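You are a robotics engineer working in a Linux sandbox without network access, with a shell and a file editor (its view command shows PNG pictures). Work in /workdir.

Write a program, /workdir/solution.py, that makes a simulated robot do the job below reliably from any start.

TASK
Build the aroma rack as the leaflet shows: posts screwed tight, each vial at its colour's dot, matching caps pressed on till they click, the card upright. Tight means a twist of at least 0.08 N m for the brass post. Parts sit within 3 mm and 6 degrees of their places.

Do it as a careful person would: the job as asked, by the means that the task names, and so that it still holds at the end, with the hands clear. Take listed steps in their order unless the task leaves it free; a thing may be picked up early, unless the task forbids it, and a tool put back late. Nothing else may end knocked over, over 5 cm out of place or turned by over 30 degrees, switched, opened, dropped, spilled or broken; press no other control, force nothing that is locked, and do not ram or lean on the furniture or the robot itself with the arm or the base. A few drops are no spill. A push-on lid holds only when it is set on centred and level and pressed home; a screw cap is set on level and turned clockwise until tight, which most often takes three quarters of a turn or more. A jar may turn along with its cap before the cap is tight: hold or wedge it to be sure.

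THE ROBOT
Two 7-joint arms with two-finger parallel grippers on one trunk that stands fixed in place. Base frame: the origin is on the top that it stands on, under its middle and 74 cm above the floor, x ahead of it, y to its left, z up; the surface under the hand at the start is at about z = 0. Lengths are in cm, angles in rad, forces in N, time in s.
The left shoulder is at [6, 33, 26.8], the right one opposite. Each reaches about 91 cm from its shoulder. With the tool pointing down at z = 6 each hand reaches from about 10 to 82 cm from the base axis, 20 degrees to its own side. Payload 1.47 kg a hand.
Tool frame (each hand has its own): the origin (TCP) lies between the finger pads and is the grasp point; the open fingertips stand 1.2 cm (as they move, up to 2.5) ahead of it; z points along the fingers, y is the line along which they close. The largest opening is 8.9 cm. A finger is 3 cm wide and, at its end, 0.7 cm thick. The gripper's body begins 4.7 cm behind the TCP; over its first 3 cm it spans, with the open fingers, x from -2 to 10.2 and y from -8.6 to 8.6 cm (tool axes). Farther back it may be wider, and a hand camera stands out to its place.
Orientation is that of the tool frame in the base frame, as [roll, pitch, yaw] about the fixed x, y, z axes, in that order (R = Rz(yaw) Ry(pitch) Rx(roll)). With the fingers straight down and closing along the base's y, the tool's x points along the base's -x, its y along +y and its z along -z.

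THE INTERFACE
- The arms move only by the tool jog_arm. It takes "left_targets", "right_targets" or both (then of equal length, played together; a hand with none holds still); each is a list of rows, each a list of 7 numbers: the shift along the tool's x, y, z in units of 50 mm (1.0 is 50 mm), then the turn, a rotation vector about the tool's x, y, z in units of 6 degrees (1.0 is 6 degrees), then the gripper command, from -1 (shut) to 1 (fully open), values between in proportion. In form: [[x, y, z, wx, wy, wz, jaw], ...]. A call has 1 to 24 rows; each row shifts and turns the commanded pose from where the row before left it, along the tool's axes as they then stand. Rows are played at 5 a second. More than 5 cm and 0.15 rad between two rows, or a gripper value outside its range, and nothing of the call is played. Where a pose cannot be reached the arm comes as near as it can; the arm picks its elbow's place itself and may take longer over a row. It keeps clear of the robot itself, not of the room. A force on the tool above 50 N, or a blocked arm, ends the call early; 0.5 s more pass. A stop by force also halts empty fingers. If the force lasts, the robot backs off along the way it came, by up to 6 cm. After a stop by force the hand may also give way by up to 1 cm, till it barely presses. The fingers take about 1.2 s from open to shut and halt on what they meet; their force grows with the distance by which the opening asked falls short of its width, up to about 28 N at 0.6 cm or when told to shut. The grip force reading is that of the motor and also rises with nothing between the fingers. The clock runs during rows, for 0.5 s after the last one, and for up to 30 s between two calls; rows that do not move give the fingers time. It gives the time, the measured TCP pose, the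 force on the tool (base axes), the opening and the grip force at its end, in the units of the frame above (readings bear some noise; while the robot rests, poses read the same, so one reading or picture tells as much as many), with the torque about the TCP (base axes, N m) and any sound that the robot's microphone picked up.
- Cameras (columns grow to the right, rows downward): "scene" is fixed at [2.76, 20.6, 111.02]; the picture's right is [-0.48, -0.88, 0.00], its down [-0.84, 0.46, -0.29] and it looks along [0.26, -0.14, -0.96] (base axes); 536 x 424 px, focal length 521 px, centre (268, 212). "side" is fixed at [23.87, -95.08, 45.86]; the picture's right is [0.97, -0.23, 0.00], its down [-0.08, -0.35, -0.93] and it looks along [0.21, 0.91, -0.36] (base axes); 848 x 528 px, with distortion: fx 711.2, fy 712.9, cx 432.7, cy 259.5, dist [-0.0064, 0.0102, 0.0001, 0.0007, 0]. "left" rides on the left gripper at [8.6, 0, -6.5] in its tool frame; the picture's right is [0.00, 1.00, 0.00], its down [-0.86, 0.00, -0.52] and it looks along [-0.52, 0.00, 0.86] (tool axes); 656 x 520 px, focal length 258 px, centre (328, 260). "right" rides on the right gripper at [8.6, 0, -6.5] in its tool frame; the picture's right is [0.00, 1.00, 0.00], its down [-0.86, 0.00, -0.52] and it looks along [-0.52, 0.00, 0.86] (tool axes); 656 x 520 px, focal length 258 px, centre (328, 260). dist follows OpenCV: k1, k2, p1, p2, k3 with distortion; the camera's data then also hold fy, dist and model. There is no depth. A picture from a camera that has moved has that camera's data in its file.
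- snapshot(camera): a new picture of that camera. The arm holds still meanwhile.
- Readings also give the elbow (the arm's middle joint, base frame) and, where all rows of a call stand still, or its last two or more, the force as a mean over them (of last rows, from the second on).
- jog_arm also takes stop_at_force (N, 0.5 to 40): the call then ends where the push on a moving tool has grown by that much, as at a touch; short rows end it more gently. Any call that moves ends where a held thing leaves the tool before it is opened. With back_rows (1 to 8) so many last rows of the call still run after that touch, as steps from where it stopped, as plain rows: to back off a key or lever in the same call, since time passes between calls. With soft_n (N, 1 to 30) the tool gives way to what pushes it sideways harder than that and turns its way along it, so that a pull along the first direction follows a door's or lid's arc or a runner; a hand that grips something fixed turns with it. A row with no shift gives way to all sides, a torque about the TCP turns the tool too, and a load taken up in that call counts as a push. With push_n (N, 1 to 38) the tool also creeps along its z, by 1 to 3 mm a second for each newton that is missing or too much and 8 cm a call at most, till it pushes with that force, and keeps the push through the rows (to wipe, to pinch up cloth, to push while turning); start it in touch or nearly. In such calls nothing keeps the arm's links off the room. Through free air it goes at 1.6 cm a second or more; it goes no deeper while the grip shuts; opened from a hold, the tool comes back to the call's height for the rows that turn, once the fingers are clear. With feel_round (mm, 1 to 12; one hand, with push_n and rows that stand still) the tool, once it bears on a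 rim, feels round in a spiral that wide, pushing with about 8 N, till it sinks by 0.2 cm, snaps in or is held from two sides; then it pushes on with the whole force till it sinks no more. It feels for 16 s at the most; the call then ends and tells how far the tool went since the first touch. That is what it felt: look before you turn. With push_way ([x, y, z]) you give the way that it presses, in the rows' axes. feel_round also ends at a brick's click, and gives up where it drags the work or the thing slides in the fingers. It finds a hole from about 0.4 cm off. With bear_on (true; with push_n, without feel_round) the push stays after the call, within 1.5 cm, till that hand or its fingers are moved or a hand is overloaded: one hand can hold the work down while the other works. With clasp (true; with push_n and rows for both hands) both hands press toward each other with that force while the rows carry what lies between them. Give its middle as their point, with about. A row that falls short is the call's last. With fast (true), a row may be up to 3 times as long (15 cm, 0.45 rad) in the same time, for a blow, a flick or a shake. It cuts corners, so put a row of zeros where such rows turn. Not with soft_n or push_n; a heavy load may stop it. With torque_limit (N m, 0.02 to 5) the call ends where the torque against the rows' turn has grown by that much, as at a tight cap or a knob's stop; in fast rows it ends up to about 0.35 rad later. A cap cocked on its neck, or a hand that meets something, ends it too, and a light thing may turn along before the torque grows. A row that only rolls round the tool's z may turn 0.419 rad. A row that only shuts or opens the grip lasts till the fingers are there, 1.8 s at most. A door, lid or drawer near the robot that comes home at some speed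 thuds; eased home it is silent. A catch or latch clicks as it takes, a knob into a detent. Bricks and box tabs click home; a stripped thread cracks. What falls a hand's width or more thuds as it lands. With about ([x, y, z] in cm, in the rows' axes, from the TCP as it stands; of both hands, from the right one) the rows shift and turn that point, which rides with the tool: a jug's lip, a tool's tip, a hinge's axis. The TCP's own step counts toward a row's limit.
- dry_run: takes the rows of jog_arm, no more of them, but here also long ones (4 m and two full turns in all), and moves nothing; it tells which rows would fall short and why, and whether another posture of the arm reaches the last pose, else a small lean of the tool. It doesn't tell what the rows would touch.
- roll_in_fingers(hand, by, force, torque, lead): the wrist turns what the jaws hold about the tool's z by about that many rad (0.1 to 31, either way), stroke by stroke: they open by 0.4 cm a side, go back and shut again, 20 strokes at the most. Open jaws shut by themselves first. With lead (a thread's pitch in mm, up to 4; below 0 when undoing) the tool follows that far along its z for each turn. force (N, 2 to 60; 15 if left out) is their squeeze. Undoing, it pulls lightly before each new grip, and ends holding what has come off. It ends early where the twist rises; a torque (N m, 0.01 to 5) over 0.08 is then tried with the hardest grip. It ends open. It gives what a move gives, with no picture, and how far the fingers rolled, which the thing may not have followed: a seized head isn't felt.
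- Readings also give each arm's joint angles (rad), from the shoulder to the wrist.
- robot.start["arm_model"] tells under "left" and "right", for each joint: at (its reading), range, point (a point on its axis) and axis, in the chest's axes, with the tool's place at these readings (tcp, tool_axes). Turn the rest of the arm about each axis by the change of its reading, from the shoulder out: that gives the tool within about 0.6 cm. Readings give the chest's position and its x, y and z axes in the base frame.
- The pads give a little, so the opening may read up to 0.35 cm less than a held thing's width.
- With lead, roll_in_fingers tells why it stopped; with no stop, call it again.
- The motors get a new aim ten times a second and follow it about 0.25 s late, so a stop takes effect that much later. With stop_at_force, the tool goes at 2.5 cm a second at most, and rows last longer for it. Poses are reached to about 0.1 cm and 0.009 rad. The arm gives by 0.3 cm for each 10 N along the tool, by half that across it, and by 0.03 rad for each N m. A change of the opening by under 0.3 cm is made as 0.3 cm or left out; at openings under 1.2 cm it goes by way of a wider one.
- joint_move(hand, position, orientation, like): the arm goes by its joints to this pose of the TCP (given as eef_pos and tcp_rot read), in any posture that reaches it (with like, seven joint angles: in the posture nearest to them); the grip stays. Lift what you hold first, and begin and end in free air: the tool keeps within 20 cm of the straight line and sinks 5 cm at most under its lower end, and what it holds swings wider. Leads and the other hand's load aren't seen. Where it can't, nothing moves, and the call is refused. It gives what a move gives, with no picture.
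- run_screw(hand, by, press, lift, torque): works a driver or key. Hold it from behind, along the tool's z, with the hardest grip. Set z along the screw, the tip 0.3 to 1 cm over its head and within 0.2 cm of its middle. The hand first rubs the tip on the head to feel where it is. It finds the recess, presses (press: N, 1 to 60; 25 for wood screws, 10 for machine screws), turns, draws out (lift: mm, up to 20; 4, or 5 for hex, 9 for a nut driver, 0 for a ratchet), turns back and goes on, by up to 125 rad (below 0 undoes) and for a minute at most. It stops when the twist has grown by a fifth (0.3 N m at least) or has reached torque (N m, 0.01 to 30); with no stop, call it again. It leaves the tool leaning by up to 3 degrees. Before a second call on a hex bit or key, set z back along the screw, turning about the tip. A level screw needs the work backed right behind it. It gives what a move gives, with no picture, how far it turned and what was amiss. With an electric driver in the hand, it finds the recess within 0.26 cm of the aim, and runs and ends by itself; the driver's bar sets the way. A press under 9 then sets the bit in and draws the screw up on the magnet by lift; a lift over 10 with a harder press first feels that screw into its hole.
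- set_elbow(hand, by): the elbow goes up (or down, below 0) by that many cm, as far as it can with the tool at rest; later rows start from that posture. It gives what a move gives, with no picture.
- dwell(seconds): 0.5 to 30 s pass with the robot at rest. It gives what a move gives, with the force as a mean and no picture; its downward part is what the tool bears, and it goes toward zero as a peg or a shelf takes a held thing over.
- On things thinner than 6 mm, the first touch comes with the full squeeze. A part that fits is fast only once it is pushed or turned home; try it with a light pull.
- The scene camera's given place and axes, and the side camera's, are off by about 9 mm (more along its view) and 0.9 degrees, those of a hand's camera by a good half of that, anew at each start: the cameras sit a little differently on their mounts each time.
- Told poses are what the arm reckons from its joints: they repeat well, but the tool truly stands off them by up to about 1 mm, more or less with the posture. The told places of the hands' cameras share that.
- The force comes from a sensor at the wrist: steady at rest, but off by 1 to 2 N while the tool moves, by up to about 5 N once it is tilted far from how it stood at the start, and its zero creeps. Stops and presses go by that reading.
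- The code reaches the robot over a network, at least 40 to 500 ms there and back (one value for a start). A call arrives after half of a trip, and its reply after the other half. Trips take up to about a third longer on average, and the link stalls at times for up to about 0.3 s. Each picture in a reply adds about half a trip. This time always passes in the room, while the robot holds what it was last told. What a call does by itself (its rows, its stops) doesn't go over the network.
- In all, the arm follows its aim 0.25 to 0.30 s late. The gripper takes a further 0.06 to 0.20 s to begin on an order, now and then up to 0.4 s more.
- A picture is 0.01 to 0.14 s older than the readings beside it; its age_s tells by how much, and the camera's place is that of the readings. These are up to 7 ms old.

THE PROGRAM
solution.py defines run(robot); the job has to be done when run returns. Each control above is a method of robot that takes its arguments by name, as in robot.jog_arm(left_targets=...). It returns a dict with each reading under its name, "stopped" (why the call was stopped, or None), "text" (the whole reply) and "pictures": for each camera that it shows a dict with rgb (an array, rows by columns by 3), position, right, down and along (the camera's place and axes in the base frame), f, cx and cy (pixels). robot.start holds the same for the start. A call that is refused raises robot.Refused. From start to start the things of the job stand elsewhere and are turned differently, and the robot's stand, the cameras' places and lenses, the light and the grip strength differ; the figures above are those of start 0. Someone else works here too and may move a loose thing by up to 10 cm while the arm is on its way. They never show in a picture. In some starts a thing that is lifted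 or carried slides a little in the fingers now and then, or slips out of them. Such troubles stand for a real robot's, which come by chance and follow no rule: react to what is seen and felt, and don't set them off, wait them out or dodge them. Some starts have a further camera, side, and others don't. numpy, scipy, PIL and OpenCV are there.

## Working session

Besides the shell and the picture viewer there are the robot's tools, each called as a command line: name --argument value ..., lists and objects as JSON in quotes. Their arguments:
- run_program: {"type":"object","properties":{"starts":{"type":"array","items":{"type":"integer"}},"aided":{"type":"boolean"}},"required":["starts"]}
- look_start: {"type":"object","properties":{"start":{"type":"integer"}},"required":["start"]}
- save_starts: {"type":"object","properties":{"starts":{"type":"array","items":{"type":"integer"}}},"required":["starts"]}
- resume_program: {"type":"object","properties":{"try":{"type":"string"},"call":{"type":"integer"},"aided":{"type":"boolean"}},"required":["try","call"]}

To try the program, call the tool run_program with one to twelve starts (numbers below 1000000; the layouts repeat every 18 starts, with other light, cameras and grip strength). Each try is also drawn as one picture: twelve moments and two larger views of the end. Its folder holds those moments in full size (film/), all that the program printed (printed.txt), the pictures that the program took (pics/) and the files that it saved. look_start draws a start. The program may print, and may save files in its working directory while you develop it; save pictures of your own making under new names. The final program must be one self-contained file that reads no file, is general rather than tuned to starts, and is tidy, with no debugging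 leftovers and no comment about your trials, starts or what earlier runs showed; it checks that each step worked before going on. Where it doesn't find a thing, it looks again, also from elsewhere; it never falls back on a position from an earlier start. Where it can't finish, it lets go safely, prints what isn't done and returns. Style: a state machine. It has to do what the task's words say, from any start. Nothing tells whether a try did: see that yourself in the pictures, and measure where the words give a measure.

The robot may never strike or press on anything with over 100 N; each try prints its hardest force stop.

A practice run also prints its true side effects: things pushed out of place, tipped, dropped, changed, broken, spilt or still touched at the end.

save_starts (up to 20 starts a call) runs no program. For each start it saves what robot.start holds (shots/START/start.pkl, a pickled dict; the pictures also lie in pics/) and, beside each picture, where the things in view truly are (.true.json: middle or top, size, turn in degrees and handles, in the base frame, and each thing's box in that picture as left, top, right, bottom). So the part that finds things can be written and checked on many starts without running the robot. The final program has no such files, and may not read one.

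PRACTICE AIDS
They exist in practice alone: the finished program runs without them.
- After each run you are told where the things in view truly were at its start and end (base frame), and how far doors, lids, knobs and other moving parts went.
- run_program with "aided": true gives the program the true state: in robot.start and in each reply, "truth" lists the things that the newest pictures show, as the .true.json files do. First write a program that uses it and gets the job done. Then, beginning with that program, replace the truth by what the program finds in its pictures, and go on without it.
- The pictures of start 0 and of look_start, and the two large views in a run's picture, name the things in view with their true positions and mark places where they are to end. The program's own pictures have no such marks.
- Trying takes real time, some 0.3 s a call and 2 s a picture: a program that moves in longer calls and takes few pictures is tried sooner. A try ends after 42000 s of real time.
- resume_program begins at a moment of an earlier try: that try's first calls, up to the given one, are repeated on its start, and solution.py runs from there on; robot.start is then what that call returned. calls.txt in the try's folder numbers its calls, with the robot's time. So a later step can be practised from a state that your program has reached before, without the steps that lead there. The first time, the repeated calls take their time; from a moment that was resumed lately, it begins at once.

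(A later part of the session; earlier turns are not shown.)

```bash
cd /workdir; cat src/a_head.py src/b_arm.py src/c_world.py src/d_plan.py
```

```text
"""Builds the aroma rack: base, posts, rail, vials, caps and card, in the leaflet's order.

Lengths are in cm, angles in rad, forces in N.  A pose is a 4 x 4 matrix in the base frame.
"""
import itertools
import math
from collections import Counter, defaultdict, namedtuple

import cv2
import numpy as np
from scipy.optimize import linear_sum_assignment
from scipy.sparse.csgraph import dijkstra
from scipy.spatial.transform import Rotation

HANDS = ("left", "right")
OTHER = {"left": "right", "right": "left"}
EX, EY, EZ = np.eye(3)
DEG = math.pi / 180


# ---------------------------------------------------------------------------------------------
# Geometry
# ---------------------------------------------------------------------------------------------

def turn(vector):
    return Rotation.from_rotvec(vector).as_matrix()


def turn_vector(matrix):
    return Rotation.from_matrix(matrix).as_rotvec()


def pose(position=(0, 0, 0), rotation=None):
    result = np.eye(4)
    result[:3, 3] = position
    if rotation is not None:
        result[:3, :3] = rotation
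    return result


def flat_pose(x, y, z, yaw=0.0):
    return pose((x, y, z), turn(EZ * yaw))


def inverse(frame):
    return pose(-frame[:3, :3].T @ frame[:3, 3], frame[:3, :3].T)


def apply(frame, points):
    return np.asarray(points, float) @ frame[:3, :3].T + frame[:3, 3]


def shifted(frame, shift):
    result = np.array(frame)
    result[..., :3, 3] += shift
    return result


def swung(frame, pivot, vector):
    """The pose turned by the rotation vector about the pivot."""
    return pose(pivot, turn(vector)) @ shifted(frame, -pivot)


def twist(step):
    """The pose of a small step given as shift and rotation vector."""
    return pose(step[:3], turn(step[3:]))


def unit(vector):
    vector = np.asarray(vector, float)
    return vector / np.maximum(np.linalg.norm(vector, axis=-1, keepdims=True), 1e-9)


def length(vector):
    return float(np.linalg.norm(vector))


def symmetric(*angles):
    return [sign * angle for angle in angles for sign in ((1, -1) if angle else (1,))]


def heading(vector):
    return math.atan2(vector[1], vector[0])


def level(angle):
    return np.array([math.cos(angle), math.sin(angle), 0.0])


def angle_between(a, b):
    return math.acos(np.clip(unit(a) @ unit(b), -1, 1))


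def align(a, b):
    """The shortest rotation that takes direction a to direction b."""
    axis = np.cross(a, b)
    if length(axis) < 1e-9:
        axis = np.cross(a, EX if abs(unit(a)[0]) < 0.9 else EY)
    return turn(unit(axis) * angle_between(a, b))


def axis_pose(position, axis):
    return pose(position, align(EZ, axis))


def lying_pose(position, yaw):
    """A pose whose z is level and points toward the yaw, with its y up."""
    return pose(position, np.column_stack([np.cross(EZ, level(yaw)), EZ, level(yaw)]))


def tilt(frame):
    return angle_between(frame[:3, 2], EZ)


def is_lying(frame):
    return abs(frame[2, 2]) < 0.7


def tool_down(yaw, pitch=0.0, roll=0.0):
    """Fingers down, camera toward yaw; pitch > 0 lowers the camera, roll leans over a finger."""
    return turn(EZ * yaw) @ np.diag([1.0, -1.0, -1.0]) @ turn(-EY * pitch) @ turn(EX * roll)


def gap(a, b):
    """Distance and angle between two poses."""
    return length(a[:3, 3] - b[:3, 3]), length(turn_vector(a[:3, :3].T @ b[:3, :3]))


def between(a, b, share):
    step = turn_vector(a[:3, :3].T @ b[:3, :3]) * share
    return pose(a[:3, 3] + (b[:3, 3] - a[:3, 3]) * share, a[:3, :3] @ turn(step))


# ---------------------------------------------------------------------------------------------
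# The robot's body: kinematics and covering spheres
# ---------------------------------------------------------------------------------------------

OPEN = 8.9
# Spheres of the right arm's links with all joints at zero, from its foot: link, x, y, z, radius.
# The left arm is its mirror image.
LINK_SPHERES = np.array([
    (1, 0, 0.5, 20, 4.9), (1, 0, 1.0, 26.8, 5.4), (2, 0, 5.0, 26.8, 5.2),
    (2, 0, 9.3, 26.3, 5.2), (2, 0, 9.3, 32.5, 4.8), (2, 0, 9.0, 38.5, 5.0), (2, 0, 4.5, 38.5, 4.9),
    (2, 0, 0, 39, 4.9), (2, 0, 0, 45, 4.7), (3, 1.5, -0.5, 50.5, 4.8), (3, 5.25, 0, 56.1, 5.0),
    (4, 5.25, -4.5, 56.1, 4.8), (4, 5.25, -9, 56.1, 4.8), (4, 1.5, -9, 61, 4.5),
    (4, -2.5, -8.5, 66, 4.6), (4, -2.5, -4.5, 66.5, 4.5), (4, -2.5, 0, 67, 4.6),
    (4, -2.5, 0, 72.5, 4.3), (5, -2.5, -0.5, 77.5, 4.4), (5, -2.5, -5, 81.5, 3.6),
    (5, -2.5, -8.5, 85.5, 3.4), (5, -2.5, -8.5, 90.3, 4.2), (6, -2.5, -4, 90.3, 4.2),
    (6, -2.5, 0.5, 90.3, 4.3), (6, -6.5, 0, 89.5, 4.2), (6, -10.1, 0, 88.5, 4.4),
    (6, -10.1, 0, 94, 4.2), (6, -10.1, 0, 97.5, 4.2)], float)
FOOT_RADIUS, COLUMN_RADIUS = 6.4, 4.9


def reach_of_tips(opening):
    """How far the fingertips stand ahead of the TCP: they swing on 5.5 cm links."""
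    return math.sqrt(5.5 ** 2 - (opening / 2 - 0.89) ** 2) - 3.01


def hand_spheres(opening):
    """Spheres (x, y, z, radius) in the tool frame that cover the gripper, the box on its back and the camera."""
    tip, pad = reach_of_tips(opening), opening / 2
    finger = [(x, pad + 0.32, tip - back, 0.33) for x in np.linspace(-1.2, 1.2, 5)
              for back in (0.33, 0.8, 1.3)]
    finger += [(x, pad + y, tip - 0.05, 0.05) for x in (-1.45, 1.45) for y in (0.05, 0.6)]
    finger += [(x, pad + 1.1, tip - 1.65, 0.15) for x in (-1.4, -0.5, 0.5, 1.4)]
    finger += [(x, pad + 0.62, tip - back, 0.65) for x in (-0.95, 0, 0.95) for back in (2.1, 3, 3.9)]
    finger += [(0, pad + 1.3, tip - 5.2, 1.4), (0, pad + 2.9, tip - 6.3, 1.2),
               (0, pad + 3.9, tip - 7.2, 1.1)]
    spheres = finger + [(x, -y, z, r) for x, y, z, r in finger]
    spheres += [(x, y, -6.1, 1.5) for x in (-1.2, 1.2) for y in (-3.7, -1.25, 1.25, 3.7)]
    spheres += [(0, y, z, 3.7) for y in (-1.7, 1.7) for z in (-9.5, -13)]
    spheres += [(-4.1, y, z, 1.8) for y in (-0.8, 0.8) for z in (-9, -10.8)]
    spheres += [(8.8, y, -6.9, 1.9) for y in (-0.6, 0.6)] + [(6.6, 0, -8.4, 1.0), (4.6, 0, -9.8, 1.0)]
    return np.array(spheres)


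class Arm:
    """Kinematics of one arm; every method takes a batch of postures or poses."""

    def __init__(self, model, chest):
        self.zero = np.array(model["at"], float)
        self.low, self.high = np.array(model["range"], float).T
        self.point = np.array(model["point"], float) + chest
        self.axis = unit(model["axis"])
        axes = Rotation.from_matrix(np.array(model["tool_axes"], float).T).as_matrix()
        self.tcp = pose(np.array(model["tcp"], float) + chest, axes)
        self.cross = np.array([np.cross(axis, -np.eye(3)) for axis in self.axis])
        links = self.links(np.zeros((1, 7)))[0]
        self.point = np.array([apply(f, p) for f, p in zip(links, self.point)])
        self.axis = np.array([f[:3, :3] @ a for f, a in zip(links, self.axis)])
        self.cross = np.array([np.cross(axis, -np.eye(3)) for axis in self.axis])
        self.tcp, self.zero = links[7] @ self.tcp, np.zeros(7)
        self.foot = self.point[0] * (1, 1, 0)
        self.sense = float(np.sign(self.axis[0, 2]))
        self.wrist_sense = float(np.sign(self.axis[6] @ self.tcp[:3, 2]))
        self.link_of = LINK_SPHERES[:, 0].astype(int)
        self.centres = LINK_SPHERES[:, 1:4] * (1, self.sense, 1) + self.foot

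    def links(self, postures):
        """How each link has moved from the zero posture, the fixed foot first."""
        angles = (np.asarray(postures, float) - self.zero)[..., None, None]
        turns = np.eye(3) + np.sin(angles) * self.cross + (1 - np.cos(angles)) * (self.cross @ self.cross)
        steps = np.zeros(turns.shape[:2] + (4, 4))
        steps[..., :3, :3], steps[..., 3, 3] = turns, 1
        steps[..., :3, 3] = self.point - (turns @ self.point[:, :, None])[..., 0]
        frames = [np.broadcast_to(np.eye(4), steps[:, 0].shape)]
        for joint in range(7):
            frames.append(frames[-1] @ steps[:, joint])
        return np.stack(frames, 1)

    def tool(self, postures):
        return self.links(postures)[:, 7] @ self.tcp

    def spheres(self, postures):
        """The links' spheres (x, y, z, radius) in the base frame."""
        frames = self.links(postures)[:, self.link_of]
        centres = (frames[..., :3, :3] @ self.centres[:, :, None])[..., 0] + frames[..., :3, 3]
        radii = np.broadcast_to(LINK_SPHERES[:, 4:], centres.shape[:2] + (1,))
        return np.concatenate([centres, radii], -1)

    def guess(self, targets):
        """Elbow-up postures that point the arm at the targets with the wrist rolled to suit."""
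        wrists = targets[:, :3, 3] - 22 * targets[:, :3, 2] - self.foot
        bearing = np.arctan2(wrists[:, 1], wrists[:, 0])
        postures = np.tile([0, -0.2, 0, 2.2, 0, 1.1, 0], (len(targets), 1))
        postures[:, 0] = bearing * self.sense
        upright = self.tool(postures)
        step = np.swapaxes(upright[:, :3, :3], 1, 2) @ targets[:, :3, :3]
        roll = np.arctan2(step[:, 1, 0] - step[:, 0, 1], step[:, 0, 0] + step[:, 1, 1])
        postures[:, 6] = roll * self.wrist_sense
        return np.clip(postures, self.low + 0.1, self.high - 0.1)

    def solve(self, targets, seeds, rounds=30, margin=0.06, settle=0.0):
        """Damped least squares from the seeds; gives the postures and which of them arrived."""
        postures = np.array(np.broadcast_to(seeds, (len(targets), 7)), float)
        low, high = self.low + margin, self.high - margin
        for count in range(rounds + 1):
            frames = self.links(postures)
            tools = frames[:, 7] @ self.tcp
            spin = Rotation.from_matrix(targets[:, :3, :3] @ np.swapaxes(tools[:, :3, :3], 1, 2))
            error = np.hstack([(targets[:, :3, 3] - tools[:, :3, 3]) / 30, spin.as_rotvec()])
            size = np.linalg.norm(error, axis=1)
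            if count == rounds or (size.max() < 2e-4 and not settle):
                return postures, size < 3e-3
            axes = (frames[:, :7, :3, :3] @ self.axis[:, :, None])[..., 0]
            points = (frames[:, :7, :3, :3] @ self.point[:, :, None])[..., 0] + frames[:, :7, :3, 3]
            levers = np.cross(axes, tools[:, None, :3, 3] - points) / 30
            jacobian = np.concatenate([levers, axes], -1)
            push = (jacobian @ error[:, :, None])[..., 0]
            jacobian *= ~(((postures <= low) & (push < 0)) | ((postures >= high) & (push > 0)))[..., None]
            normal = np.swapaxes(jacobian, 1, 2) @ jacobian
            normal += (1e-4 + 0.05 * size ** 2)[:, None, None] * np.eye(6)
            drift = np.zeros_like(postures)
            if count < rounds - 5:
                drift[:, 2] = -settle * postures[:, 2]
            error -= (drift[:, None] @ jacobian)[:, 0]
            step = drift + (jacobian @ np.linalg.solve(normal, error[:, :, None]))[..., 0]
            step /= np.maximum(1, np.abs(step).max(1, keepdims=True) / 0.5)
            postures = np.clip(postures + step, low, high)


# ---------------------------------------------------------------------------------------------
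# The kit, the work board and the room
# ---------------------------------------------------------------------------------------------
# A part's frame has its origin in the middle of its foot and z up; x runs along the base (toward
# the card slot), the rail and the card.

BOARD = np.array([32.0, 80.0, 0.9])
BOARD_TOP = BOARD[2]
BOARD_CUPS = [(-2.5, 25), (-5.5, 32), (4.5, 25), (-12.5, 32), (1.5, 32)]
BOARD_RINGS = [(-10.4, 25), (-10.4, -25)]
BOARD_CARD_STAND = (9.5, -28)
CUP_RADIUS, CUP_HEIGHT, RING_RADIUS, RING_HEIGHT = 1.72, 2.2, 1.33, 1.0
CARD_STAND = np.array([1.5, 6.0, 1.2])

BASE = np.array([38.0, 7.8, 2.2])
RAIL = np.array([28.0, 4.0, 0.9])
CARD = np.array([7.0, 0.3, 9.0])
# The card's coloured dots, which both of its faces bear, and their radius.
CARD_DOTS, CARD_DOT_RADIUS = np.array([(2.13, CARD[1] / 2, 6.6 - 1.1 * row) for row in range(5)]), 0.4
HOLES = 4.4 * np.arange(-2, 3)
HOLE_RADIUS, PIN_HOLE_RADIUS, PIN_HOLE_X = 1.275, 0.42, 12.6
ROW_X, ROW_Y, DOT_Y, DOT_Z = -4.0, 0.3, -2.81, 2.265
DOT_RADIUS, DOT_RIM_RADIUS, POCKET_DEPTH = 0.65, 0.87, 1.0
STUD_RADIUS, STUD_HEIGHT = 0.3, 1.0
SLOT_X, HOLDER = 14.38, np.array([7.96, 1.18, 1.18])
POST_RADIUS, POST_SHOULDER, PIN_RADIUS, PIN_TOP, POST_LENGTH = 0.79, 4.2, 0.385, 5.2, 5.6
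VIAL_RADIUS, BAND, STOPPER_RADIUS, STOPPER, VIAL_LENGTH = 1.21, (6.28, 8.48), 0.96, (8.65, 9.6), 9.7
CAP_RADIUS, CAP_BORE, CAP_RIM, CAP_HEIGHT, CAP_SEAT = 1.33, 1.0, 1.74, 1.85, 8.58
HEIGHTS = {"base": BASE[2], "rail": RAIL[2], "card": CARD[2], "post": POST_LENGTH, "vial": VIAL_LENGTH,
           "cap": CAP_HEIGHT}
COLOURS = ("red", "yellow", "green", "purple", "black")


class Solid:
    """A box, or a cylinder about its z, given by its middle's pose and its half sizes."""

    def __init__(self, frame, half, is_round=False):
        self.frame, self.half, self.is_round = frame, np.array(half, float), is_round
        self.extent = np.abs(frame[:3, :3]) @ self.half
        self.ball = (*frame[:3, 3], length(self.half))

    def moved(self, frame):
        return Solid(frame @ self.frame, self.half, self.is_round)

    def distance(self, points):
        local = (points - self.frame[:3, 3]) @ self.frame[:3, :3]
        if self.is_round:
            beyond = np.stack([np.hypot(local[..., 0], local[..., 1]), np.abs(local[..., 2])], -1)
            beyond -= self.half[1:]
        else:
            beyond = np.abs(local) - self.half
        return np.linalg.norm(np.maximum(beyond, 0), axis=-1) + np.minimum(beyond.max(-1), 0)

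    def hides(self, points, eye, slack=0.04):
        """Which of the points lie behind the solid as seen from the eye."""
        start = (points - self.frame[:3, 3]) @ self.frame[:3, :3]
        way = (eye - self.frame[:3, 3]) @ self.frame[:3, :3] - start + 1e-9
        half = self.half - slack
        a, b = (-half - start) / way, (half - start) / way
        enter, leave = np.minimum(a, b), np.maximum(a, b)
        if self.is_round:
            square = (way[:, :2] ** 2).sum(1)
            nearest = -(start * way)[:, :2].sum(1) / square
            chord = (half[0] ** 2 - (start[:, :2] ** 2).sum(1)) / square + nearest ** 2
            chord = np.sign(chord) * np.sqrt(np.abs(chord))
            enter[:, 0], leave[:, 0] = nearest - chord, nearest + chord
        return np.maximum(enter.max(1), 0) < np.minimum(leave.min(1), 1)


def near_sight(solids, points, eye):
    """Those of the solids that come near enough to the lines from the points to the eye to hide any."""
    balls, middle = np.array([solid.ball for solid in solids]), points.mean(0)
    offsets, way = balls[:, :3] - middle, eye - middle
    offsets -= np.outer(np.clip(offsets @ way / (way @ way), 0, 1), way)
    spread = np.linalg.norm(points - middle, axis=1).max()
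    return itertools.compress(solids, np.linalg.norm(offsets, axis=1) < balls[:, 3] + spread)


def box(size, x=0.0, y=0.0, z=0.0):
    return Solid(pose((x, y, z + size[2] / 2)), np.array(size) / 2)


def cylinder(radius, height, x=0.0, y=0.0, z=0.0):
< truncated lines 345-400 >
...ber) if word)
        self.last = self.seat = None
        self.done = self.doubted = False

    def unseat(self):
        self.seat, self.done, self.doubted = None, False, True

    def solids(self):
        return [] if self.pose is None else [solid.moved(self.pose) for solid in SHAPES[self.kind]]


class World:
    """What is known about the places of the parts, the board and the room around it."""

    def __init__(self):
        self.board, self.least_y, self.frame, self.feet = None, -13.0, list(MAST), []
        self.base, self.rail, self.card = Part("base"), Part("rail"), Part("card")
        self.posts = [Part("post", number=number) for number in (1, 2)]
        self.vials = [Part("vial", colour) for colour in COLOURS]
        self.caps = [Part("cap", colour) for colour in COLOURS]
        self.parts = [self.base, *self.posts, self.rail, *self.vials, *self.caps, self.card]
        self.dots = None

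    def set_base(self, frame):
        """Places the base and every part that is seated on it."""
        self.base.pose = frame
        for part in self.parts:
            if part.seat is not None:
                part.pose = None if frame is None else frame @ part.seat

    def place(self, part, frame):
        if part is self.base:
            self.set_base(frame)
        part.pose, part.doubted = frame, False

    def free_seats(self, part):
        """Where the part may go, as poses on the base."""
        if part.kind == "post":
            seats = [flat_pose(ROW_X + x, ROW_Y, BASE[2]) for x in (-PIN_HOLE_X, PIN_HOLE_X)]
            return [seat for seat in seats if not any(np.array_equal(post.seat, seat) for post in self.posts)]
        if part.kind == "rail":
            return [flat_pose(ROW_X, ROW_Y, BASE[2] + POST_SHOULDER)]
        if part.kind == "card":
            return [flat_pose(SLOT_X, ROW_Y, BASE[2])]
        height = BASE[2] - POCKET_DEPTH + (CAP_SEAT if part.kind == "cap" else 0)
        return [flat_pose(ROW_X + HOLES[self.dots.index(part.colour)], ROW_Y, height)]

    def seat_under(self, part):
        """The free seat in which the part stands already, if there is one."""
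        for seat in self.free_seats(part):
            off = inverse(self.base.pose @ seat) @ part.pose
            if length(off[:2, 3]) < 0.35 and off[2, 3] < 0.7 and tilt(off) < 7 * DEG:
                return seat
        return None

    def card_slots(self):
        """The card's poses in its stand on the board and in its slot on the base."""
        stand = self.board @ flat_pose(*BOARD_CARD_STAND, BOARD_TOP, -math.pi / 2)
        return [stand] + ([] if self.base.pose is None else [self.base.pose @ self.free_seats(self.card)[0]])

    def slot_near(self, frame):
        """The slot in which a card at this pose stands, whichever face it shows; None if there is none."""
        for slot in self.card_slots():
            off = inverse(slot) @ frame
            if length(off[:3, 3]) < 1.0 and min(abs(off[0, 0]), off[2, 2]) > math.cos(10 * DEG):
                return slot
        return None

    def on_board(self, points, inset=0.0):
        local = apply(inverse(self.board), points)
        return (np.abs(local[..., :2]) < BOARD[:2] / 2 - inset).all(-1)

    def is_perched(self, part):
        """Whether the part is a post that lies across the board's edge."""
        ends = apply(part.pose, [-0.8 * EZ, (POST_LENGTH + 0.8) * EZ])
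        return part.kind == "post" and is_lying(part.pose) and self.on_board(ends).sum() == 1

    def floor(self, points):
        """The height of what bears a thing at these places: the base, the board or the table."""
        heights = np.where(self.on_board(points), BOARD_TOP, 0.0)
        if self.base.pose is None:
            return heights
        on_base = (np.abs(apply(inverse(self.base.pose), points)[..., :2]) < BASE[:2] / 2).all(-1)
        return np.where(on_base, self.base.pose[2, 3] + BASE[2], heights)

    def ground(self):
        table = [box((400, 400, 20), z=-20)]
        return table + ([box((44, 100, 12), 32, -3)] if self.board is None else [box(BOARD).moved(self.board)])

    def holders(self):
        if self.board is None:
            return []
        solids = [cylinder(CUP_RADIUS, CUP_HEIGHT, x, y, BOARD_TOP) for x, y in BOARD_CUPS]
        solids += [cylinder(RING_RADIUS, RING_HEIGHT, x, y, BOARD_TOP) for x, y in BOARD_RINGS]
        solids.append(box(CARD_STAND, *BOARD_CARD_STAND, BOARD_TOP))
        return [solid.moved(self.board) for solid in solids]

    def room(self):
        """Walls, sill and leaflet around the board, or around all its likely places while unseen."""
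        slope = turn(EY * math.atan2(14.6, 26.5))
        leaflet = Solid(pose(np.array([24.7, -38.5, 13.25]) + slope @ (4, 0, 0), slope), (4.2, 22, 15.6))
        solids = [box((200, 20, 200), 0, 72), box((20, 300, 200), 49), box((12, 150, 6), 39, -49, 30),
                  leaflet, box((16, 44, 12), 32, -38.5)]
        boards = [flat_pose(29, y, 0) for y in (self.least_y, 9)] if self.board is None else [self.board]
        return [solid.moved(board) for board in boards for solid in solids]

    def things(self, without=()):
        return self.feet + self.holders() + [s for part in self.parts if part not in without for s in part.solids()]


# ---------------------------------------------------------------------------------------------
# Planning
# ---------------------------------------------------------------------------------------------

PARKED = np.array([1.6, 0.2, -1.7, 0.7, 0.0, 1.7, 0.0])
SINGULAR, JOINT_WEIGHTS, MOST_LEGS = 0.15, (1, 1, 1, 1, 0.7, 0.7, 0.4), 1500
POSTURE_STYLES = ((0, 0, 0), (0.9, -0.8, 0), (-0.9, 0.8, 0), (0, 0, 1.3), (0, 0, -1.3))


class Trouble(Exception):
    """A step did not go as planned; the state machine decides what to do about it."""


class NoWay(Trouble):
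    """An arm cannot get where it should; it has not moved against anything."""


class Lost(Trouble):
    """A part is not where it was thought to be."""

    def __init__(self, part, why):
        super().__init__(f"the {part.name} {why}")
        self.part = part


class Hopeless(Trouble):
    """Trying again would not help."""


class Planner:
    """Finds postures and ways that keep an arm, its hand and its load clear of everything."""

    def __init__(self, start, world):
        chest = np.array(start["chest position"], float)
        self.arms = {hand: Arm(start["arm_model"][hand], chest) for hand in HANDS}
        self.world, self.columns = world, []
        for arm in self.arms.values():
            x, y, _ = arm.foot
            world.feet += [cylinder(FOOT_RADIUS + 0.1, 1.4, x, y), box((6, 6.4, 5), x - 6.7, y, 1.2)]
            self.columns.append(cylinder(COLUMN_RADIUS, 20, x, y))
        world.frame += self.columns
        self.random = np.random.default_rng(0)
        posture, arm = np.array([start["left_joint angles"]], float), self.arms["left"]
        spheres = np.vstack([arm.spheres(posture)[0], place_spheres(arm.tool(posture)[0], hand_spheres(OPEN))])
        world.least_y = max(world.least_y, (spheres[:, 1] + spheres[:, 3]).max() - 58.9)

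    def hand_gaps(self, tools, opening, without=()):
        """The hand's gaps to the ground and to everything else that stands still."""
        spheres = place_spheres(tools, hand_spheres(opening))
        others = np.minimum(clearance(self.world.things(without), spheres, 2.0),
                            clearance(self.world.frame + self.world.room(), spheres, 3.0) - 0.7)
        return clearance(self.world.ground(), spheres, 2.0), others

    def arm_gap(self, hand, postures, opening, other=PARKED):
        """What is left of the margins between the arm and the robot, the room and the things."""
        arm, other_arm = self.arms[hand], self.arms[OTHER[hand]]
        links = arm.spheres(postures)
        gripper = hand_spheres(opening)
        gripper = np.vstack([gripper[gripper[:, 3] > 0.6], (0, 0, 1, 1.8)])
        wrist, gripper = links[:, arm.link_of >= 5], place_spheres(arm.tool(postures), gripper)
        far = np.concatenate([wrist, gripper], 1)
        moving = np.concatenate([links[:, (arm.link_of > 1) & (arm.link_of < 5)], far], 1)
        opposite = np.vstack([other_arm.spheres(other[None])[0],
                              apply(other_arm.tool(other[None])[0], [(3, 0, -5)]).ravel().tolist() + [10]])

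        def least(a, b):
            apart = np.linalg.norm(a[:, :, None, :3] - b[:, None, :, :3], axis=-1)
            return (apart - a[:, :, None, 3] - b[:, None, :, 3]).min((1, 2))

        return np.min([
            clearance(self.world.room(), moving) - 1.5,
            clearance(self.world.ground() + self.world.things(), links[:, arm.link_of >= 3]) - 1.5,
            clearance(self.columns, wrist) - 3.9, clearance(self.columns, gripper) - 2.6,
            clearance(MAST, moving) - 1.5, least(far, links[:, arm.link_of <= 2]) - 2.6,
            least(moving, opposite[None]) - 3.2], 0)

    def postures(self, hand, ways, opening):
        """Follows each way (a row of tool poses) with the arm: the first posture and its cost."""
        arm = self.arms[hand]
        best, costs = np.zeros((len(ways), 7)), np.full(len(ways), np.inf)
        for style in POSTURE_STYLES:
            todo = np.flatnonzero(costs > 1.0)
            if not len(todo):
                break
            seeds = arm.guess(ways[todo, 0])
            seeds[:, [0, 2, 4]] += style
            first, good = arm.solve(ways[todo, 0], seeds, 24, 0.14, 0.0 if any(style) else 0.3)
            chain = [first]
            for step in range(1, ways.shape[1]):
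                posture, arrived = arm.solve(ways[todo, step], chain[-1], 8, 0.03)
                good &= arrived & (np.abs(posture - chain[-1]).max(1) < 0.6)
                chain.append(posture)
            if not good.any():
                continue
            todo, chain = todo[good], np.stack(chain, 1)[good]
            free = self.arm_gap(hand, chain.reshape(-1, 7), opening).reshape(len(todo), -1).min(1)
            slack = np.minimum(chain - arm.low, arm.high - chain).min(1)
            cost = (3 * np.maximum(0, 0.25 - slack).sum(1) + 2 * np.maximum(0, 0.6 - slack[:, 6])
                    + 0.3 * np.abs(chain[:, 0, 2]) + 0.15 * np.abs(chain[:, 0, 4])
                    + 2 * np.maximum(0, 0.25 - np.abs(chain[:, :, 5]).min(1))
                    + 0.3 * np.maximum(0, 3 - free) + 3 * (free < 0.55))
            cost[free < 0] = np.inf
            better = cost < costs[todo]
            best[todo[better]], costs[todo[better]] = chain[better, 0], cost[better]
        return best, costs

    def travel_gap(self, hand, postures, opening, load, other):
        """What is left of the wider margins that hold while the arm travels."""
        spheres, without = hand_spheres(opening), ()
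        if load is not None:
            part, in_hand = load
            spheres, without = np.vstack([spheres, place_spheres(in_hand, COVERS[part.kind])]), (part,)
        spheres = place_spheres(self.arms[hand].tool(postures), spheres)
        solids = self.world.ground() + self.world.things(without) + self.world.frame + self.world.room()
        return np.minimum(clearance(solids, spheres, 3.0) - 2.5,
                          self.arm_gap(hand, postures, opening, other) - 1.5)

    def is_free(self, hand, a, b, *state):
        """Whether a straight joint move keeps the margins that its ends have, or leads out of a tight spot."""
        shares = np.linspace(0, 1, 3 + int(np.abs(b - a).max() / 0.04))
        line = a + shares[:, None] * (b - a)
        needed = max(min(*self.travel_gap(hand, np.array([a, b]), *state), 0) - 0.3, -2.4)
        for postures in (line[::6], line):
            gaps = self.travel_gap(hand, postures, *state)
            if (gaps < np.minimum(needed, np.maximum.accumulate(gaps) - 0.05)).any():
                return False
        return True

    def route(self, hand, start, goal, trail, *state):
        """Postures to pass on straight joint moves from start to goal; the trail is how the arm came to the start."""
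        nodes, checked = np.array([start, goal]), {}

        def is_free(leg):
            if leg not in checked:
                checked[leg] = self.is_free(hand, *nodes[list(leg)], *state)
            return checked[leg]

        if is_free((0, 1)):
            return self.split(hand, nodes)
        for extra in self.stopovers(hand, nodes, trail, *state):
            nodes = np.vstack([nodes, extra])
            spans = np.abs((nodes - nodes[:, None]) * JOINT_WEIGHTS).max(-1) + 0.5
            while len(checked) < MOST_LEGS:
                spans[tuple(zip(*(leg for leg, free in checked.items() if not free)))] = np.inf
                before, chain = dijkstra(spans, indices=0, return_predecessors=True)[1], [1]
                while chain[0] > 0:
                    chain.insert(0, before[chain[0]])
                if chain[0] < 0:
                    break
                if all(map(is_free, sorted(zip(chain, chain[1:]), key=min))):
                    return self.split(hand, nodes[chain])
        raise NoWay(f"the {hand} arm has no free way")

    def stopovers(self, hand, ends, trail, *state):
        """Batches of free postures: first along the trail and above the ends, then ever wider around the line."""
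        arm, least = self.arms[hand], min(self.travel_gap(hand, ends, *state).min(), 0)
        tools = np.array([shifted(tool, shift) for tool in arm.tool(ends) for shift in (
            6 * EZ, 14 * EZ, 12 * EZ + 10 * EX, 10 * unit(tool[:3, 3] - arm.foot) + 5 * EZ)])
        postures, tightest = np.vstack([arm.solve(tools, np.repeat(ends, 4, 0), 10, 0.15)[0], *trail[-3:]]), -2.0
        for spread in (0.25, 0.4, 0.55, 0.7, 0.85) * 4:
            free = self.travel_gap(hand, postures, *state) > max(least, tightest) - 0.05
            yield postures[free & (np.abs(postures[:, [1, 5]]).min(1) > SINGULAR)]
            postures = ends[0] + self.random.random((16, 1)) * (ends[1] - ends[0])
            postures += self.random.normal(0, spread, postures.shape)
            postures[::2, 2] = 0.5 - postures[::2, 0]
            postures, tightest = np.clip(postures, arm.low + 0.2, arm.high - 0.2), -0.6

    def split(self, hand, postures):
        """Halves each leg until the tool keeps close to a straight line on it."""
        result = []
        for a, b in zip(postures, postures[1:]):
            shares = np.linspace(0, 1, 13)[:, None]
            places = self.arms[hand].tool(a + shares * (b - a))[:, :3, 3]
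            off_line = np.linalg.norm(places - places[0] - shares * (places[-1] - places[0]), axis=1).max()
            sinking = min(places[0, 2], places[-1, 2]) - places[:, 2].min()
            middles = a + shares[[6, 5, 7, 4, 8]] * (b - a)
            middle = middles[np.argmax(np.minimum(np.abs(middles[:, 1]), SINGULAR))]
            result += self.split(hand, [a, middle, b]) if off_line > 16 or sinking > 3.5 else [b]
        return result
```

```bash
cd /workdir; cat src/e_body.py src/f_see.py
```

```text
# ---------------------------------------------------------------------------------------------
# Moving
# ---------------------------------------------------------------------------------------------

ROW_SHIFT, ROW_TURN, ROW_TIME, CALL_ROWS = 5.0, 6 * DEG, 0.2, 24


class Body:
    """The robot's controls in terms of poses, with its readings and what each hand holds."""

    def __init__(self, robot, planner):
        self.robot, self.planner = robot, planner
        self.reading, self.heard = robot.start, []
        self.aim = {hand: self.tool(hand) for hand in HANDS}
        self.jaw = {hand: OPEN for hand in HANDS}
        self.load = {hand: None for hand in HANDS}
        self.retreat = {hand: None for hand in HANDS}
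        self.trail = {hand: [] for hand in HANDS}

    def tool(self, hand):
        rotation = Rotation.from_euler("xyz", self.reading[hand + "_tcp_rot"]).as_matrix()
        return pose(self.reading[hand + "_eef_pos"], rotation)

    def posture(self, hand):
        return np.array(self.reading[hand + "_joint angles"], float)

    def opening(self, hand):
        return self.reading[hand + "_gripper_width"]

    def force(self, hand):
        return np.array(self.reading.get(hand + "_mean force", self.reading[hand + "_contact_force"]), float)

    def call(self, control, **arguments):
        try:
            self.reading = getattr(self.robot, control)(**arguments)
        except self.robot.Refused as refusal:
            raise NoWay(f"{control} was refused: {refusal}") from None
        self.heard += [line for line in self.reading["text"].splitlines() if line.startswith("heard")]
        return self.reading

    def rest(self, seconds=0.5):
        self.call("dwell", seconds=seconds)

    def take_aim(self, hand):
        """Takes the measured pose for the commanded one; right for a hand that nothing pushes."""
        self.aim[hand] = self.tool(hand)

    def row(self, hand, start, end):
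        step = inverse(start) @ end
        jaw = float(np.clip(2 * self.jaw[hand] / OPEN - 1, -1, 1))
        return [*(step[:3, 3] / ROW_SHIFT).tolist(), *(turn_vector(step[:3, :3]) / ROW_TURN).tolist(), jaw]

    def still_rows(self, hand, count):
        return [self.row(hand, np.eye(4), np.eye(4))] * count

    def move(self, hand, *targets, speed=12.0, settle=1, **options):
        """Straight lines through the targets; tells whether they were all played."""
        poses = [self.aim[hand]]
        for target in targets:
            start = poses[-1]
            distance, angle = gap(start, target)
            count = max(1, math.ceil(distance / (speed * ROW_TIME)), math.ceil(angle / min(0.14, speed / 60)))
            poses += [between(start, target, (step + 1) / count) for step in range(count)]
        rows = [self.row(hand, a, b) for a, b in zip(poses, poses[1:])] + self.still_rows(hand, settle)
        for first in range(0, len(rows), CALL_ROWS):
            reply = self.call("jog_arm", **{hand + "_targets": rows[first:first + CALL_ROWS]}, **options)
            if reply["stopped"] or "out of reach" in reply["text"]:
                self.take_aim(hand)
                return False
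        self.aim[hand] = poses[-1]
        return True

    def go(self, hand, *targets, **options):
        """A move through free air, which has to arrive."""
        if not self.move(hand, *targets, **options):
            raise Trouble(f"the {hand} hand was stopped: {self.reading['stopped'] or 'out of reach'}")
        distance, angle = gap(self.tool(hand), self.aim[hand])
        if distance > 0.25 or angle > 0.02:
            self.take_aim(hand)

    def set_jaw(self, hand, opening):
        self.jaw[hand] = opening
        self.call("jog_arm", **{hand + "_targets": self.still_rows(hand, 2)})
        return self.opening(hand)

    def back_off(self, hand):
        """Rises straight up to where the hand began its way down among the things."""
        top, self.retreat[hand] = self.retreat[hand], None
        if top is not None:
            self.go(hand, shifted(self.aim[hand], max(0.0, top[2, 3] - self.aim[hand][2, 3]) * EZ), speed=8)

    def swing(self, hand, posture, target=None, halvings=2):
        """One joint move; where the robot refuses it, it is tried in two halves."""
        tool = self.planner.arms[hand].tool(posture[None])[0] if target is None else target
        angles = Rotation.from_matrix(tool[:3, :3]).as_euler("xyz")
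        try:
            reply = self.call("joint_move", hand=hand, position=tool[:3, 3].tolist(),
                              orientation=angles.tolist(), like=posture.tolist())
        except NoWay:
            if not halvings:
                raise
            self.swing(hand, (self.posture(hand) + posture) / 2, None, halvings - 1)
            return self.swing(hand, posture, target, halvings - 1)
        self.aim[hand] = tool
        if reply["stopped"] or gap(self.tool(hand), tool)[0] > 0.5:
            self.take_aim(hand)
            raise Trouble(f"the {hand} arm was stopped: {reply['stopped']}")

    def travel(self, hand, goal, target=None):
        """Brings the arm into the goal posture by joint moves, each checked from where it starts."""
        planner, route = self.planner, []
        self.back_off(hand)
        state = max(self.opening(hand), 1.0), self.load[hand], self.posture(OTHER[hand])
        for _ in range(12):
            if not route or not planner.is_free(hand, self.posture(hand), route[0], *state):
                route = planner.route(hand, self.posture(hand), goal, self.trail[hand], *state)
            posture = route.pop(0)
            self.trail[hand].append(self.posture(hand))
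            self.swing(hand, posture, None if route else target)
            if not route:
                return
        raise NoWay(f"the {hand} arm does not get into its posture")

    def is_parked(self, hand):
        return self.tool(hand)[2, 3] > 55

    def park(self, hand):
        if not self.is_parked(hand):
            self.travel(hand, PARKED)

    def reach(self, hand, target, posture, opening=None):
        """Parks the other arm and brings the tool to the target in the given posture, with that opening."""
        self.park(OTHER[hand])
        if opening is not None and opening < self.jaw[hand]:
            self.back_off(hand)
            self.set_jaw(hand, opening)
        self.travel(hand, posture, target)
        if opening is not None:
            self.set_jaw(hand, opening)



# ---------------------------------------------------------------------------------------------
# Pictures, and fitting the parts' outlines to their edges
# ---------------------------------------------------------------------------------------------

CHANNEL_WEIGHTS = np.array([1.0, 1.5, 1.5], np.float32)
CLEAR_EDGE = 2.0
# Each colour's hue in degrees, and the chroma from which it stands out from wood and board.
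HUES = {"red": (23, 9), "yellow": (93, 24), "green": (150, 3), "purple": (-50, 6)}
# How far, in cm, one round after the other of a fit looks for edges.
CLOSE = (0.15, 0.1, 0.06, 0.05, 0.05)
NEAR = (0.4, 0.3, 0.2) + CLOSE
WIDE = (1.2, 1.0, 0.8, 0.6, 0.5) + NEAR


def finger_solids(opening):
    """What the gripper hides of its own camera's picture, in the tool frame."""
    tip, pad = reach_of_tips(opening), opening / 2
    solids = [box((8.0, 30, 6), z=-10.5)]
    for side in (-1, 1):
        solids += [box((3.3, 0.95, 2.0), 0, side * (pad + 0.35), tip - 1.85),
                   box((3.5, 1.6, 4.0), 0, side * (pad + 0.65), tip - 5.3),
                   box((4.2, 6.5, 5.0), 0, side * (pad + 2.6), tip - 8.9)]
    return solids


class View:
    """A hand camera's picture; mounts holds what is known of how each camera sits off its place."""

    def __init__(self, picture, told, hand, tool, opening, mounts):
        self.told, self.hand, self.tool, self.mounts = told, hand, tool, mounts
        self.focus = float(picture["f"])
        self.centre = np.array([picture["cx"], picture["cy"]], float) - 0.5
        rgb = cv2.GaussianBlur(np.asarray(picture["rgb"])[:, :, :3].astype(np.float32) / 255, (0, 0), 0.7)
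        self.lab = cv2.cvtColor(rgb, cv2.COLOR_RGB2Lab) * CHANNEL_WEIGHTS
        self.warmth = np.log((rgb[..., 0] + rgb[..., 1] + 0.06) / (2 * rgb[..., 2] + 0.06)).astype(np.float16)
        self.size, self.known = np.array(rgb.shape[1::-1]), {}
        self.fingers = [solid.moved(tool) for solid in finger_solids(opening)]
        pixels = np.mgrid[:self.size[0]:8, :self.size[1]:8].T
        rays = np.dstack([(pixels - self.centre) / self.focus, np.ones(pixels.shape[:2])])
        clear = self.shows(apply(self.frame, 40 * rays.reshape(-1, 3)), border=-1).reshape(pixels.shape[:2])
        self.clear = cv2.erode(clear.astype(np.float32), None)

    @property
    def frame(self):
        return self.told @ self.mounts[self.hand]

    def likeness(self, colour):
        """How much each pixel looks like the colour, from 0 to 1."""
        if colour not in self.known:
            self.known[colour] = (255 * np.clip(np.min(self.colour_tests(colour), 0), 0, 1) + 0.5).astype(np.uint8)
        return self.known[colour] * np.float32(1 / 255)

    def colour_tests(self, colour):
        """Images that all reach 1 where a pixel has the colour; a dot's is judged against what is around it."""
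        light, a, b = cv2.split(self.lab / CHANNEL_WEIGHTS)
        warmth = self.warmth.astype(np.float32)
        if colour == "warm":
            return [warmth + 0.3]
        if colour == "brass":
            usual = np.median(warmth[::8, ::8][(self.clear > 0) & (b[::8, ::8] > np.percentile(b[::8, ::8], 30))])
            return [(warmth - usual - 0.12) / 0.3, (b - 1.3 * np.abs(a)) / 5]
        if colour == "speckled":
            return [np.sqrt(np.abs(cv2.cornerMinEigenVal(light, 7))) / 2 - 0.25]
        if colour == "black":
            return [(7 - b) / 4, (b + 14) / 4, (8 - np.abs(a)) / 4, (62 - light) / 15]
        hue, least = HUES[colour.split()[0]]
        cos, sin = math.cos(hue * DEG), math.sin(hue * DEG)
        if colour.endswith("dot"):
            a, b = (channel - cv2.blur(channel, (25, 25)) for channel in (a, b))
            return [(a * cos + b * sin - np.abs(b * cos - a * sin) - 3) / 6]
        return [(a * cos + b * sin - 1.5 * np.abs(b * cos - a * sin) - least) / 10]

    def project(self, points):
        local = apply(inverse(self.frame), points)
        return self.centre + self.focus * local[..., :2] / np.maximum(local[..., 2:], 0.1)

    def shows(self, points, solids=(), border=4):
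        pixels, eye = self.project(points), self.frame[:3, 3]
        shown = ((pixels > border) & (pixels < self.size - 1 - border)).all(-1)
        for solid in near_sight((*solids, *self.fingers), points[shown], eye) if shown.any() else ():
            shown[shown] = ~solid.hides(points[shown], eye)
        return shown

    @staticmethod
    def read(image, pixels):
        """The image's values at a two-dimensional array of pixels."""
        return cv2.remap(image, pixels.astype(np.float32), None, cv2.INTER_LINEAR, borderMode=cv2.BORDER_REPLICATE)

    def edges(self, points, tangents, reach):
        """Looks across each stretch of outline: its normal, and the offset and strength of the edge."""
        pixels = self.project(points)
        along = unit(self.project(points + 0.01 * tangents) - pixels)
        across = along[:, ::-1] * (1, -1)
        steps = np.arange(-math.ceil(reach) - 2, math.ceil(reach) + 2.1, 0.5)
        line = pixels[:, None] + steps[:, None] * across[:, None]
        profile = sum(self.read(self.lab, line + shift * along[:, None]) for shift in (-1.2, 0, 1.2)) / 3
        slope = np.linalg.norm(profile[:, 4:] - profile[:, :-4], axis=-1) / 2
        before, middle, after = slope[:, :-2], slope[:, 1:-1], slope[:, 2:]
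        offsets = steps[3:-3] + 0.25 * (after - before) / np.maximum(2 * middle - before - after, 1e-6)
        strength = middle ** 2 / (middle ** 2 + CLEAR_EDGE ** 2) * np.sqrt(middle / (slope.max(1)[:, None] + 1e-6))
        strength *= (middle >= before) & (middle > after)
        best = np.argmax(strength * np.exp(-(steps[3:-3] / reach) ** 2), 1)
        rows = np.arange(len(points))
        return across, np.clip(offsets[rows, best], -reach - 1, reach + 1), strength[rows, best]


class Outline:
    """The edges of a shape, as points with tangents; those of round sides depend on the eye."""

    def __init__(self, solids, spacing):
        self.solids, self.spacing = solids, spacing
        self.points, self.tangents, self.sides = np.zeros((0, 3)), np.zeros((0, 3)), []

    def add(self, points, tangents):
        self.points = np.vstack([self.points, points])
        self.tangents = np.vstack([self.tangents, np.broadcast_to(tangents, np.shape(points))])
        return self

    def spread(self, start, end):
        count = max(1, round(length(end - start) / self.spacing))
        return start + (np.arange(count)[:, None] + 0.5) / count * (end - start)

    def line(self, start, end):
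        start, end = np.array(start, float), np.array(end, float)
        return self.add(self.spread(start, end), unit(end - start))

    def rectangle(self, size, x, y, z):
        corners = np.array([(-1, -1, 0), (1, -1, 0), (1, 1, 0), (-1, 1, 0)]) * (size[0] / 2, size[1] / 2, 0)
        for start, end in zip(corners, np.roll(corners, 1, 0)):
            self.line(start + (x, y, z), end + (x, y, z))
        return self

    def uprights(self, size):
        for x, y in itertools.product((-size[0] / 2, size[0] / 2), (-size[1] / 2, size[1] / 2)):
            self.line((x, y, 0), (x, y, size[2]))
        return self.rectangle(size, 0, 0, 0)

    def circles(self, radius, xs, y, z):
        count = max(10, round(2 * math.pi * radius / min(self.spacing, 0.45)))
        outward = np.array([level(angle) for angle in np.arange(count) * 2 * math.pi / count])
        for x in xs:
            self.add(radius * outward + (x, y, z), np.cross(EZ, outward))
        return self

    def drum(self, radius, low, high, ends=(0, 1)):
        self.sides.append((radius, self.spread(low * EZ, high * EZ)))
        for end in ends:
            self.circles(radius, [0], 0, (low, high)[end])
        return self

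    def joined(self, other, shift):
        """This outline together with another, which is shifted."""
        both = Outline(self.solids + [solid.moved(pose(shift)) for solid in other.solids], self.spacing)
        return both.add(self.points, self.tangents).add(other.points + shift, other.tangents)

    def seen(self, frame, view, hiders=()):
        """The points and tangents, in the base frame, that the view shows of the shape."""
        points, tangents = [self.points], [self.tangents]
        eye = apply(inverse(frame), view.frame[:3, 3])
        for radius, axis in self.sides:
            if length(eye[:2]) > 1.5 * radius:
                for side in (-1, 1):
                    points.append(axis + radius * level(heading(eye) + side * math.acos(radius / length(eye[:2]))))
                    tangents.append(np.tile(EZ, (len(axis), 1)))
        points, tangents = apply(frame, np.vstack(points)), np.vstack(tangents) @ frame[:3, :3].T
        shown = view.shows(points, [*hiders, *(solid.moved(frame) for solid in self.solids)])
        return points[shown], tangents[shown]


def board_outline():
    outline = Outline([], 1.0).rectangle(BOARD, 0, 0, BOARD_TOP)
    for x, y in BOARD_RINGS:
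        outline.circles(RING_RADIUS, [x], y, BOARD_TOP + RING_HEIGHT)
    return outline


def dotted_card_outline():
    outline = Outline(SHAPES["card"], 0.3).rectangle(CARD, 0, 0, CARD[2]).uprights(CARD)
    outward = np.array([turn(EY * angle * DEG) @ EX for angle in range(0, 360, 36)])
    for dot, face in itertools.product(CARD_DOTS, (1, -1)):
        outline.add(dot * (face, face, 1) + CARD_DOT_RADIUS * outward, np.cross(EY, outward))
    return outline


OUTLINES = {
    "board": board_outline(),
    "base": Outline(SHAPES["base"], 0.8).rectangle(BASE, 0, 0, BASE[2])
    .circles(HOLE_RADIUS, ROW_X + HOLES, ROW_Y, BASE[2]).circles(DOT_RIM_RADIUS, ROW_X + HOLES, DOT_Y, DOT_Z)
    .circles(DOT_RADIUS, ROW_X + HOLES, DOT_Y, DOT_Z).rectangle(HOLDER, SLOT_X, ROW_Y, BASE[2] + HOLDER[2]),
    "rail": Outline(SHAPES["rail"], 0.6).rectangle(RAIL, 0, 0, RAIL[2]).circles(HOLE_RADIUS, HOLES, 0, RAIL[2])
    .circles(PIN_HOLE_RADIUS, (-PIN_HOLE_X, PIN_HOLE_X), 0, RAIL[2]),
    "card": Outline(SHAPES["card"], 0.3).rectangle(CARD, 0, 0, CARD[2]).uprights(CARD),
    "dotted card": dotted_card_outline(),
    "post": Outline(SHAPES["post"], 0.2).drum(POST_RADIUS, 0, POST_SHOULDER)
    .drum(PIN_RADIUS, POST_SHOULDER, PIN_TOP, []).circles(0.2, [0], 0, POST_LENGTH),
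    "vial": Outline(SHAPES["vial"], 0.2).drum(VIAL_RADIUS, *BAND).drum(STOPPER_RADIUS, *STOPPER),
    "cap": Outline(SHAPES["cap"], 0.2).drum(CAP_RADIUS, 0, CAP_RIM),
    "open cap": Outline(SHAPES["cap"], 0.2).drum(CAP_RADIUS, 0, CAP_RIM).circles(CAP_BORE, [0], 0, 0)}
OUTLINES["rack"] = OUTLINES["base"].joined(OUTLINES["rail"], (ROW_X, ROW_Y, BASE[2] + POST_SHOULDER))


def fit(outline, frame, views, doubt, reaches=NEAR, pivot=None, hiders=(), calibrate=None):
    """Moves an outline onto the edges in the views; gives its pose.

    doubt says how far the pose may be off along and about the axes of the pivot.  With calibrate,
    the doubt of the cameras' mounts, these are corrected as well.
    """
    pivot = pose(frame[:3, 3]) if pivot is None else pivot
    mounts = views[0].mounts
    hands = sorted({view.hand for view in views}) if calibrate is not None else []
    prior = np.concatenate([doubt] + [calibrate] * len(hands)) ** -2.0
    total = np.concatenate([np.zeros(6)] + [[*mounts[h][:3, 3], *turn_vector(mounts[h][:3, :3])] for h in hands])
    in_pivot = inverse(pivot) @ frame
    for distance in reaches:
        normal, pull = np.diag(prior), -prior * total
        for view in views:
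            points, tangents = outline.seen(frame, view, hiders)
            if len(points) < 4:
                continue
            camera = view.frame
            local = apply(inverse(camera), points)
            reach = float(np.clip(distance * view.focus / local[:, 2].mean(), 1.5, 20))
            across, offsets, strength = view.edges(points, tangents, reach)
            slope = np.column_stack([across, -(across * local[:, :2]).sum(1) / local[:, 2]])
            slope *= view.focus / local[:, 2:]
            turned = slope @ camera[:3, :3].T @ pivot[:3, :3]
            rows = np.zeros((len(points), len(prior)))
            rows[:, :6] = np.hstack([turned, np.cross(apply(inverse(pivot), points) - total[:3], turned)])
            if hands:
                first = 6 + 6 * hands.index(view.hand)
                rows[:, first:first + 6] = -np.hstack([slope, np.cross(local, slope)])
            weights = strength / (1 + (2 * offsets / reach) ** 2) / (0.6 * reach) ** 2
            normal += rows.T @ (weights[:, None] * rows)
            pull += rows.T @ (weights * offsets)
        total = total + np.linalg.solve(normal, pull)
        frame = pivot @ twist(total[:6]) @ in_pivot
        for index, hand in enumerate(hands, 1):
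            mounts[hand] = twist(total[6 * index:6 * index + 6])
    return frame


def support(outline, frame, views, hiders=()):
    """How well edges bear out the outline, from 0 to 1, and in how many whole views' worth."""
    found, count = 0.0, 0
    for view in views:
        points, tangents = outline.seen(frame, view, hiders)
        if len(points) >= 4:
            _, offsets, strength = view.edges(points, tangents, 2.0)
            found += (strength * np.exp(-offsets ** 2 / 2)).sum()
            count += len(points)
    return found / max(count, 1), count / len(outline.points)
```

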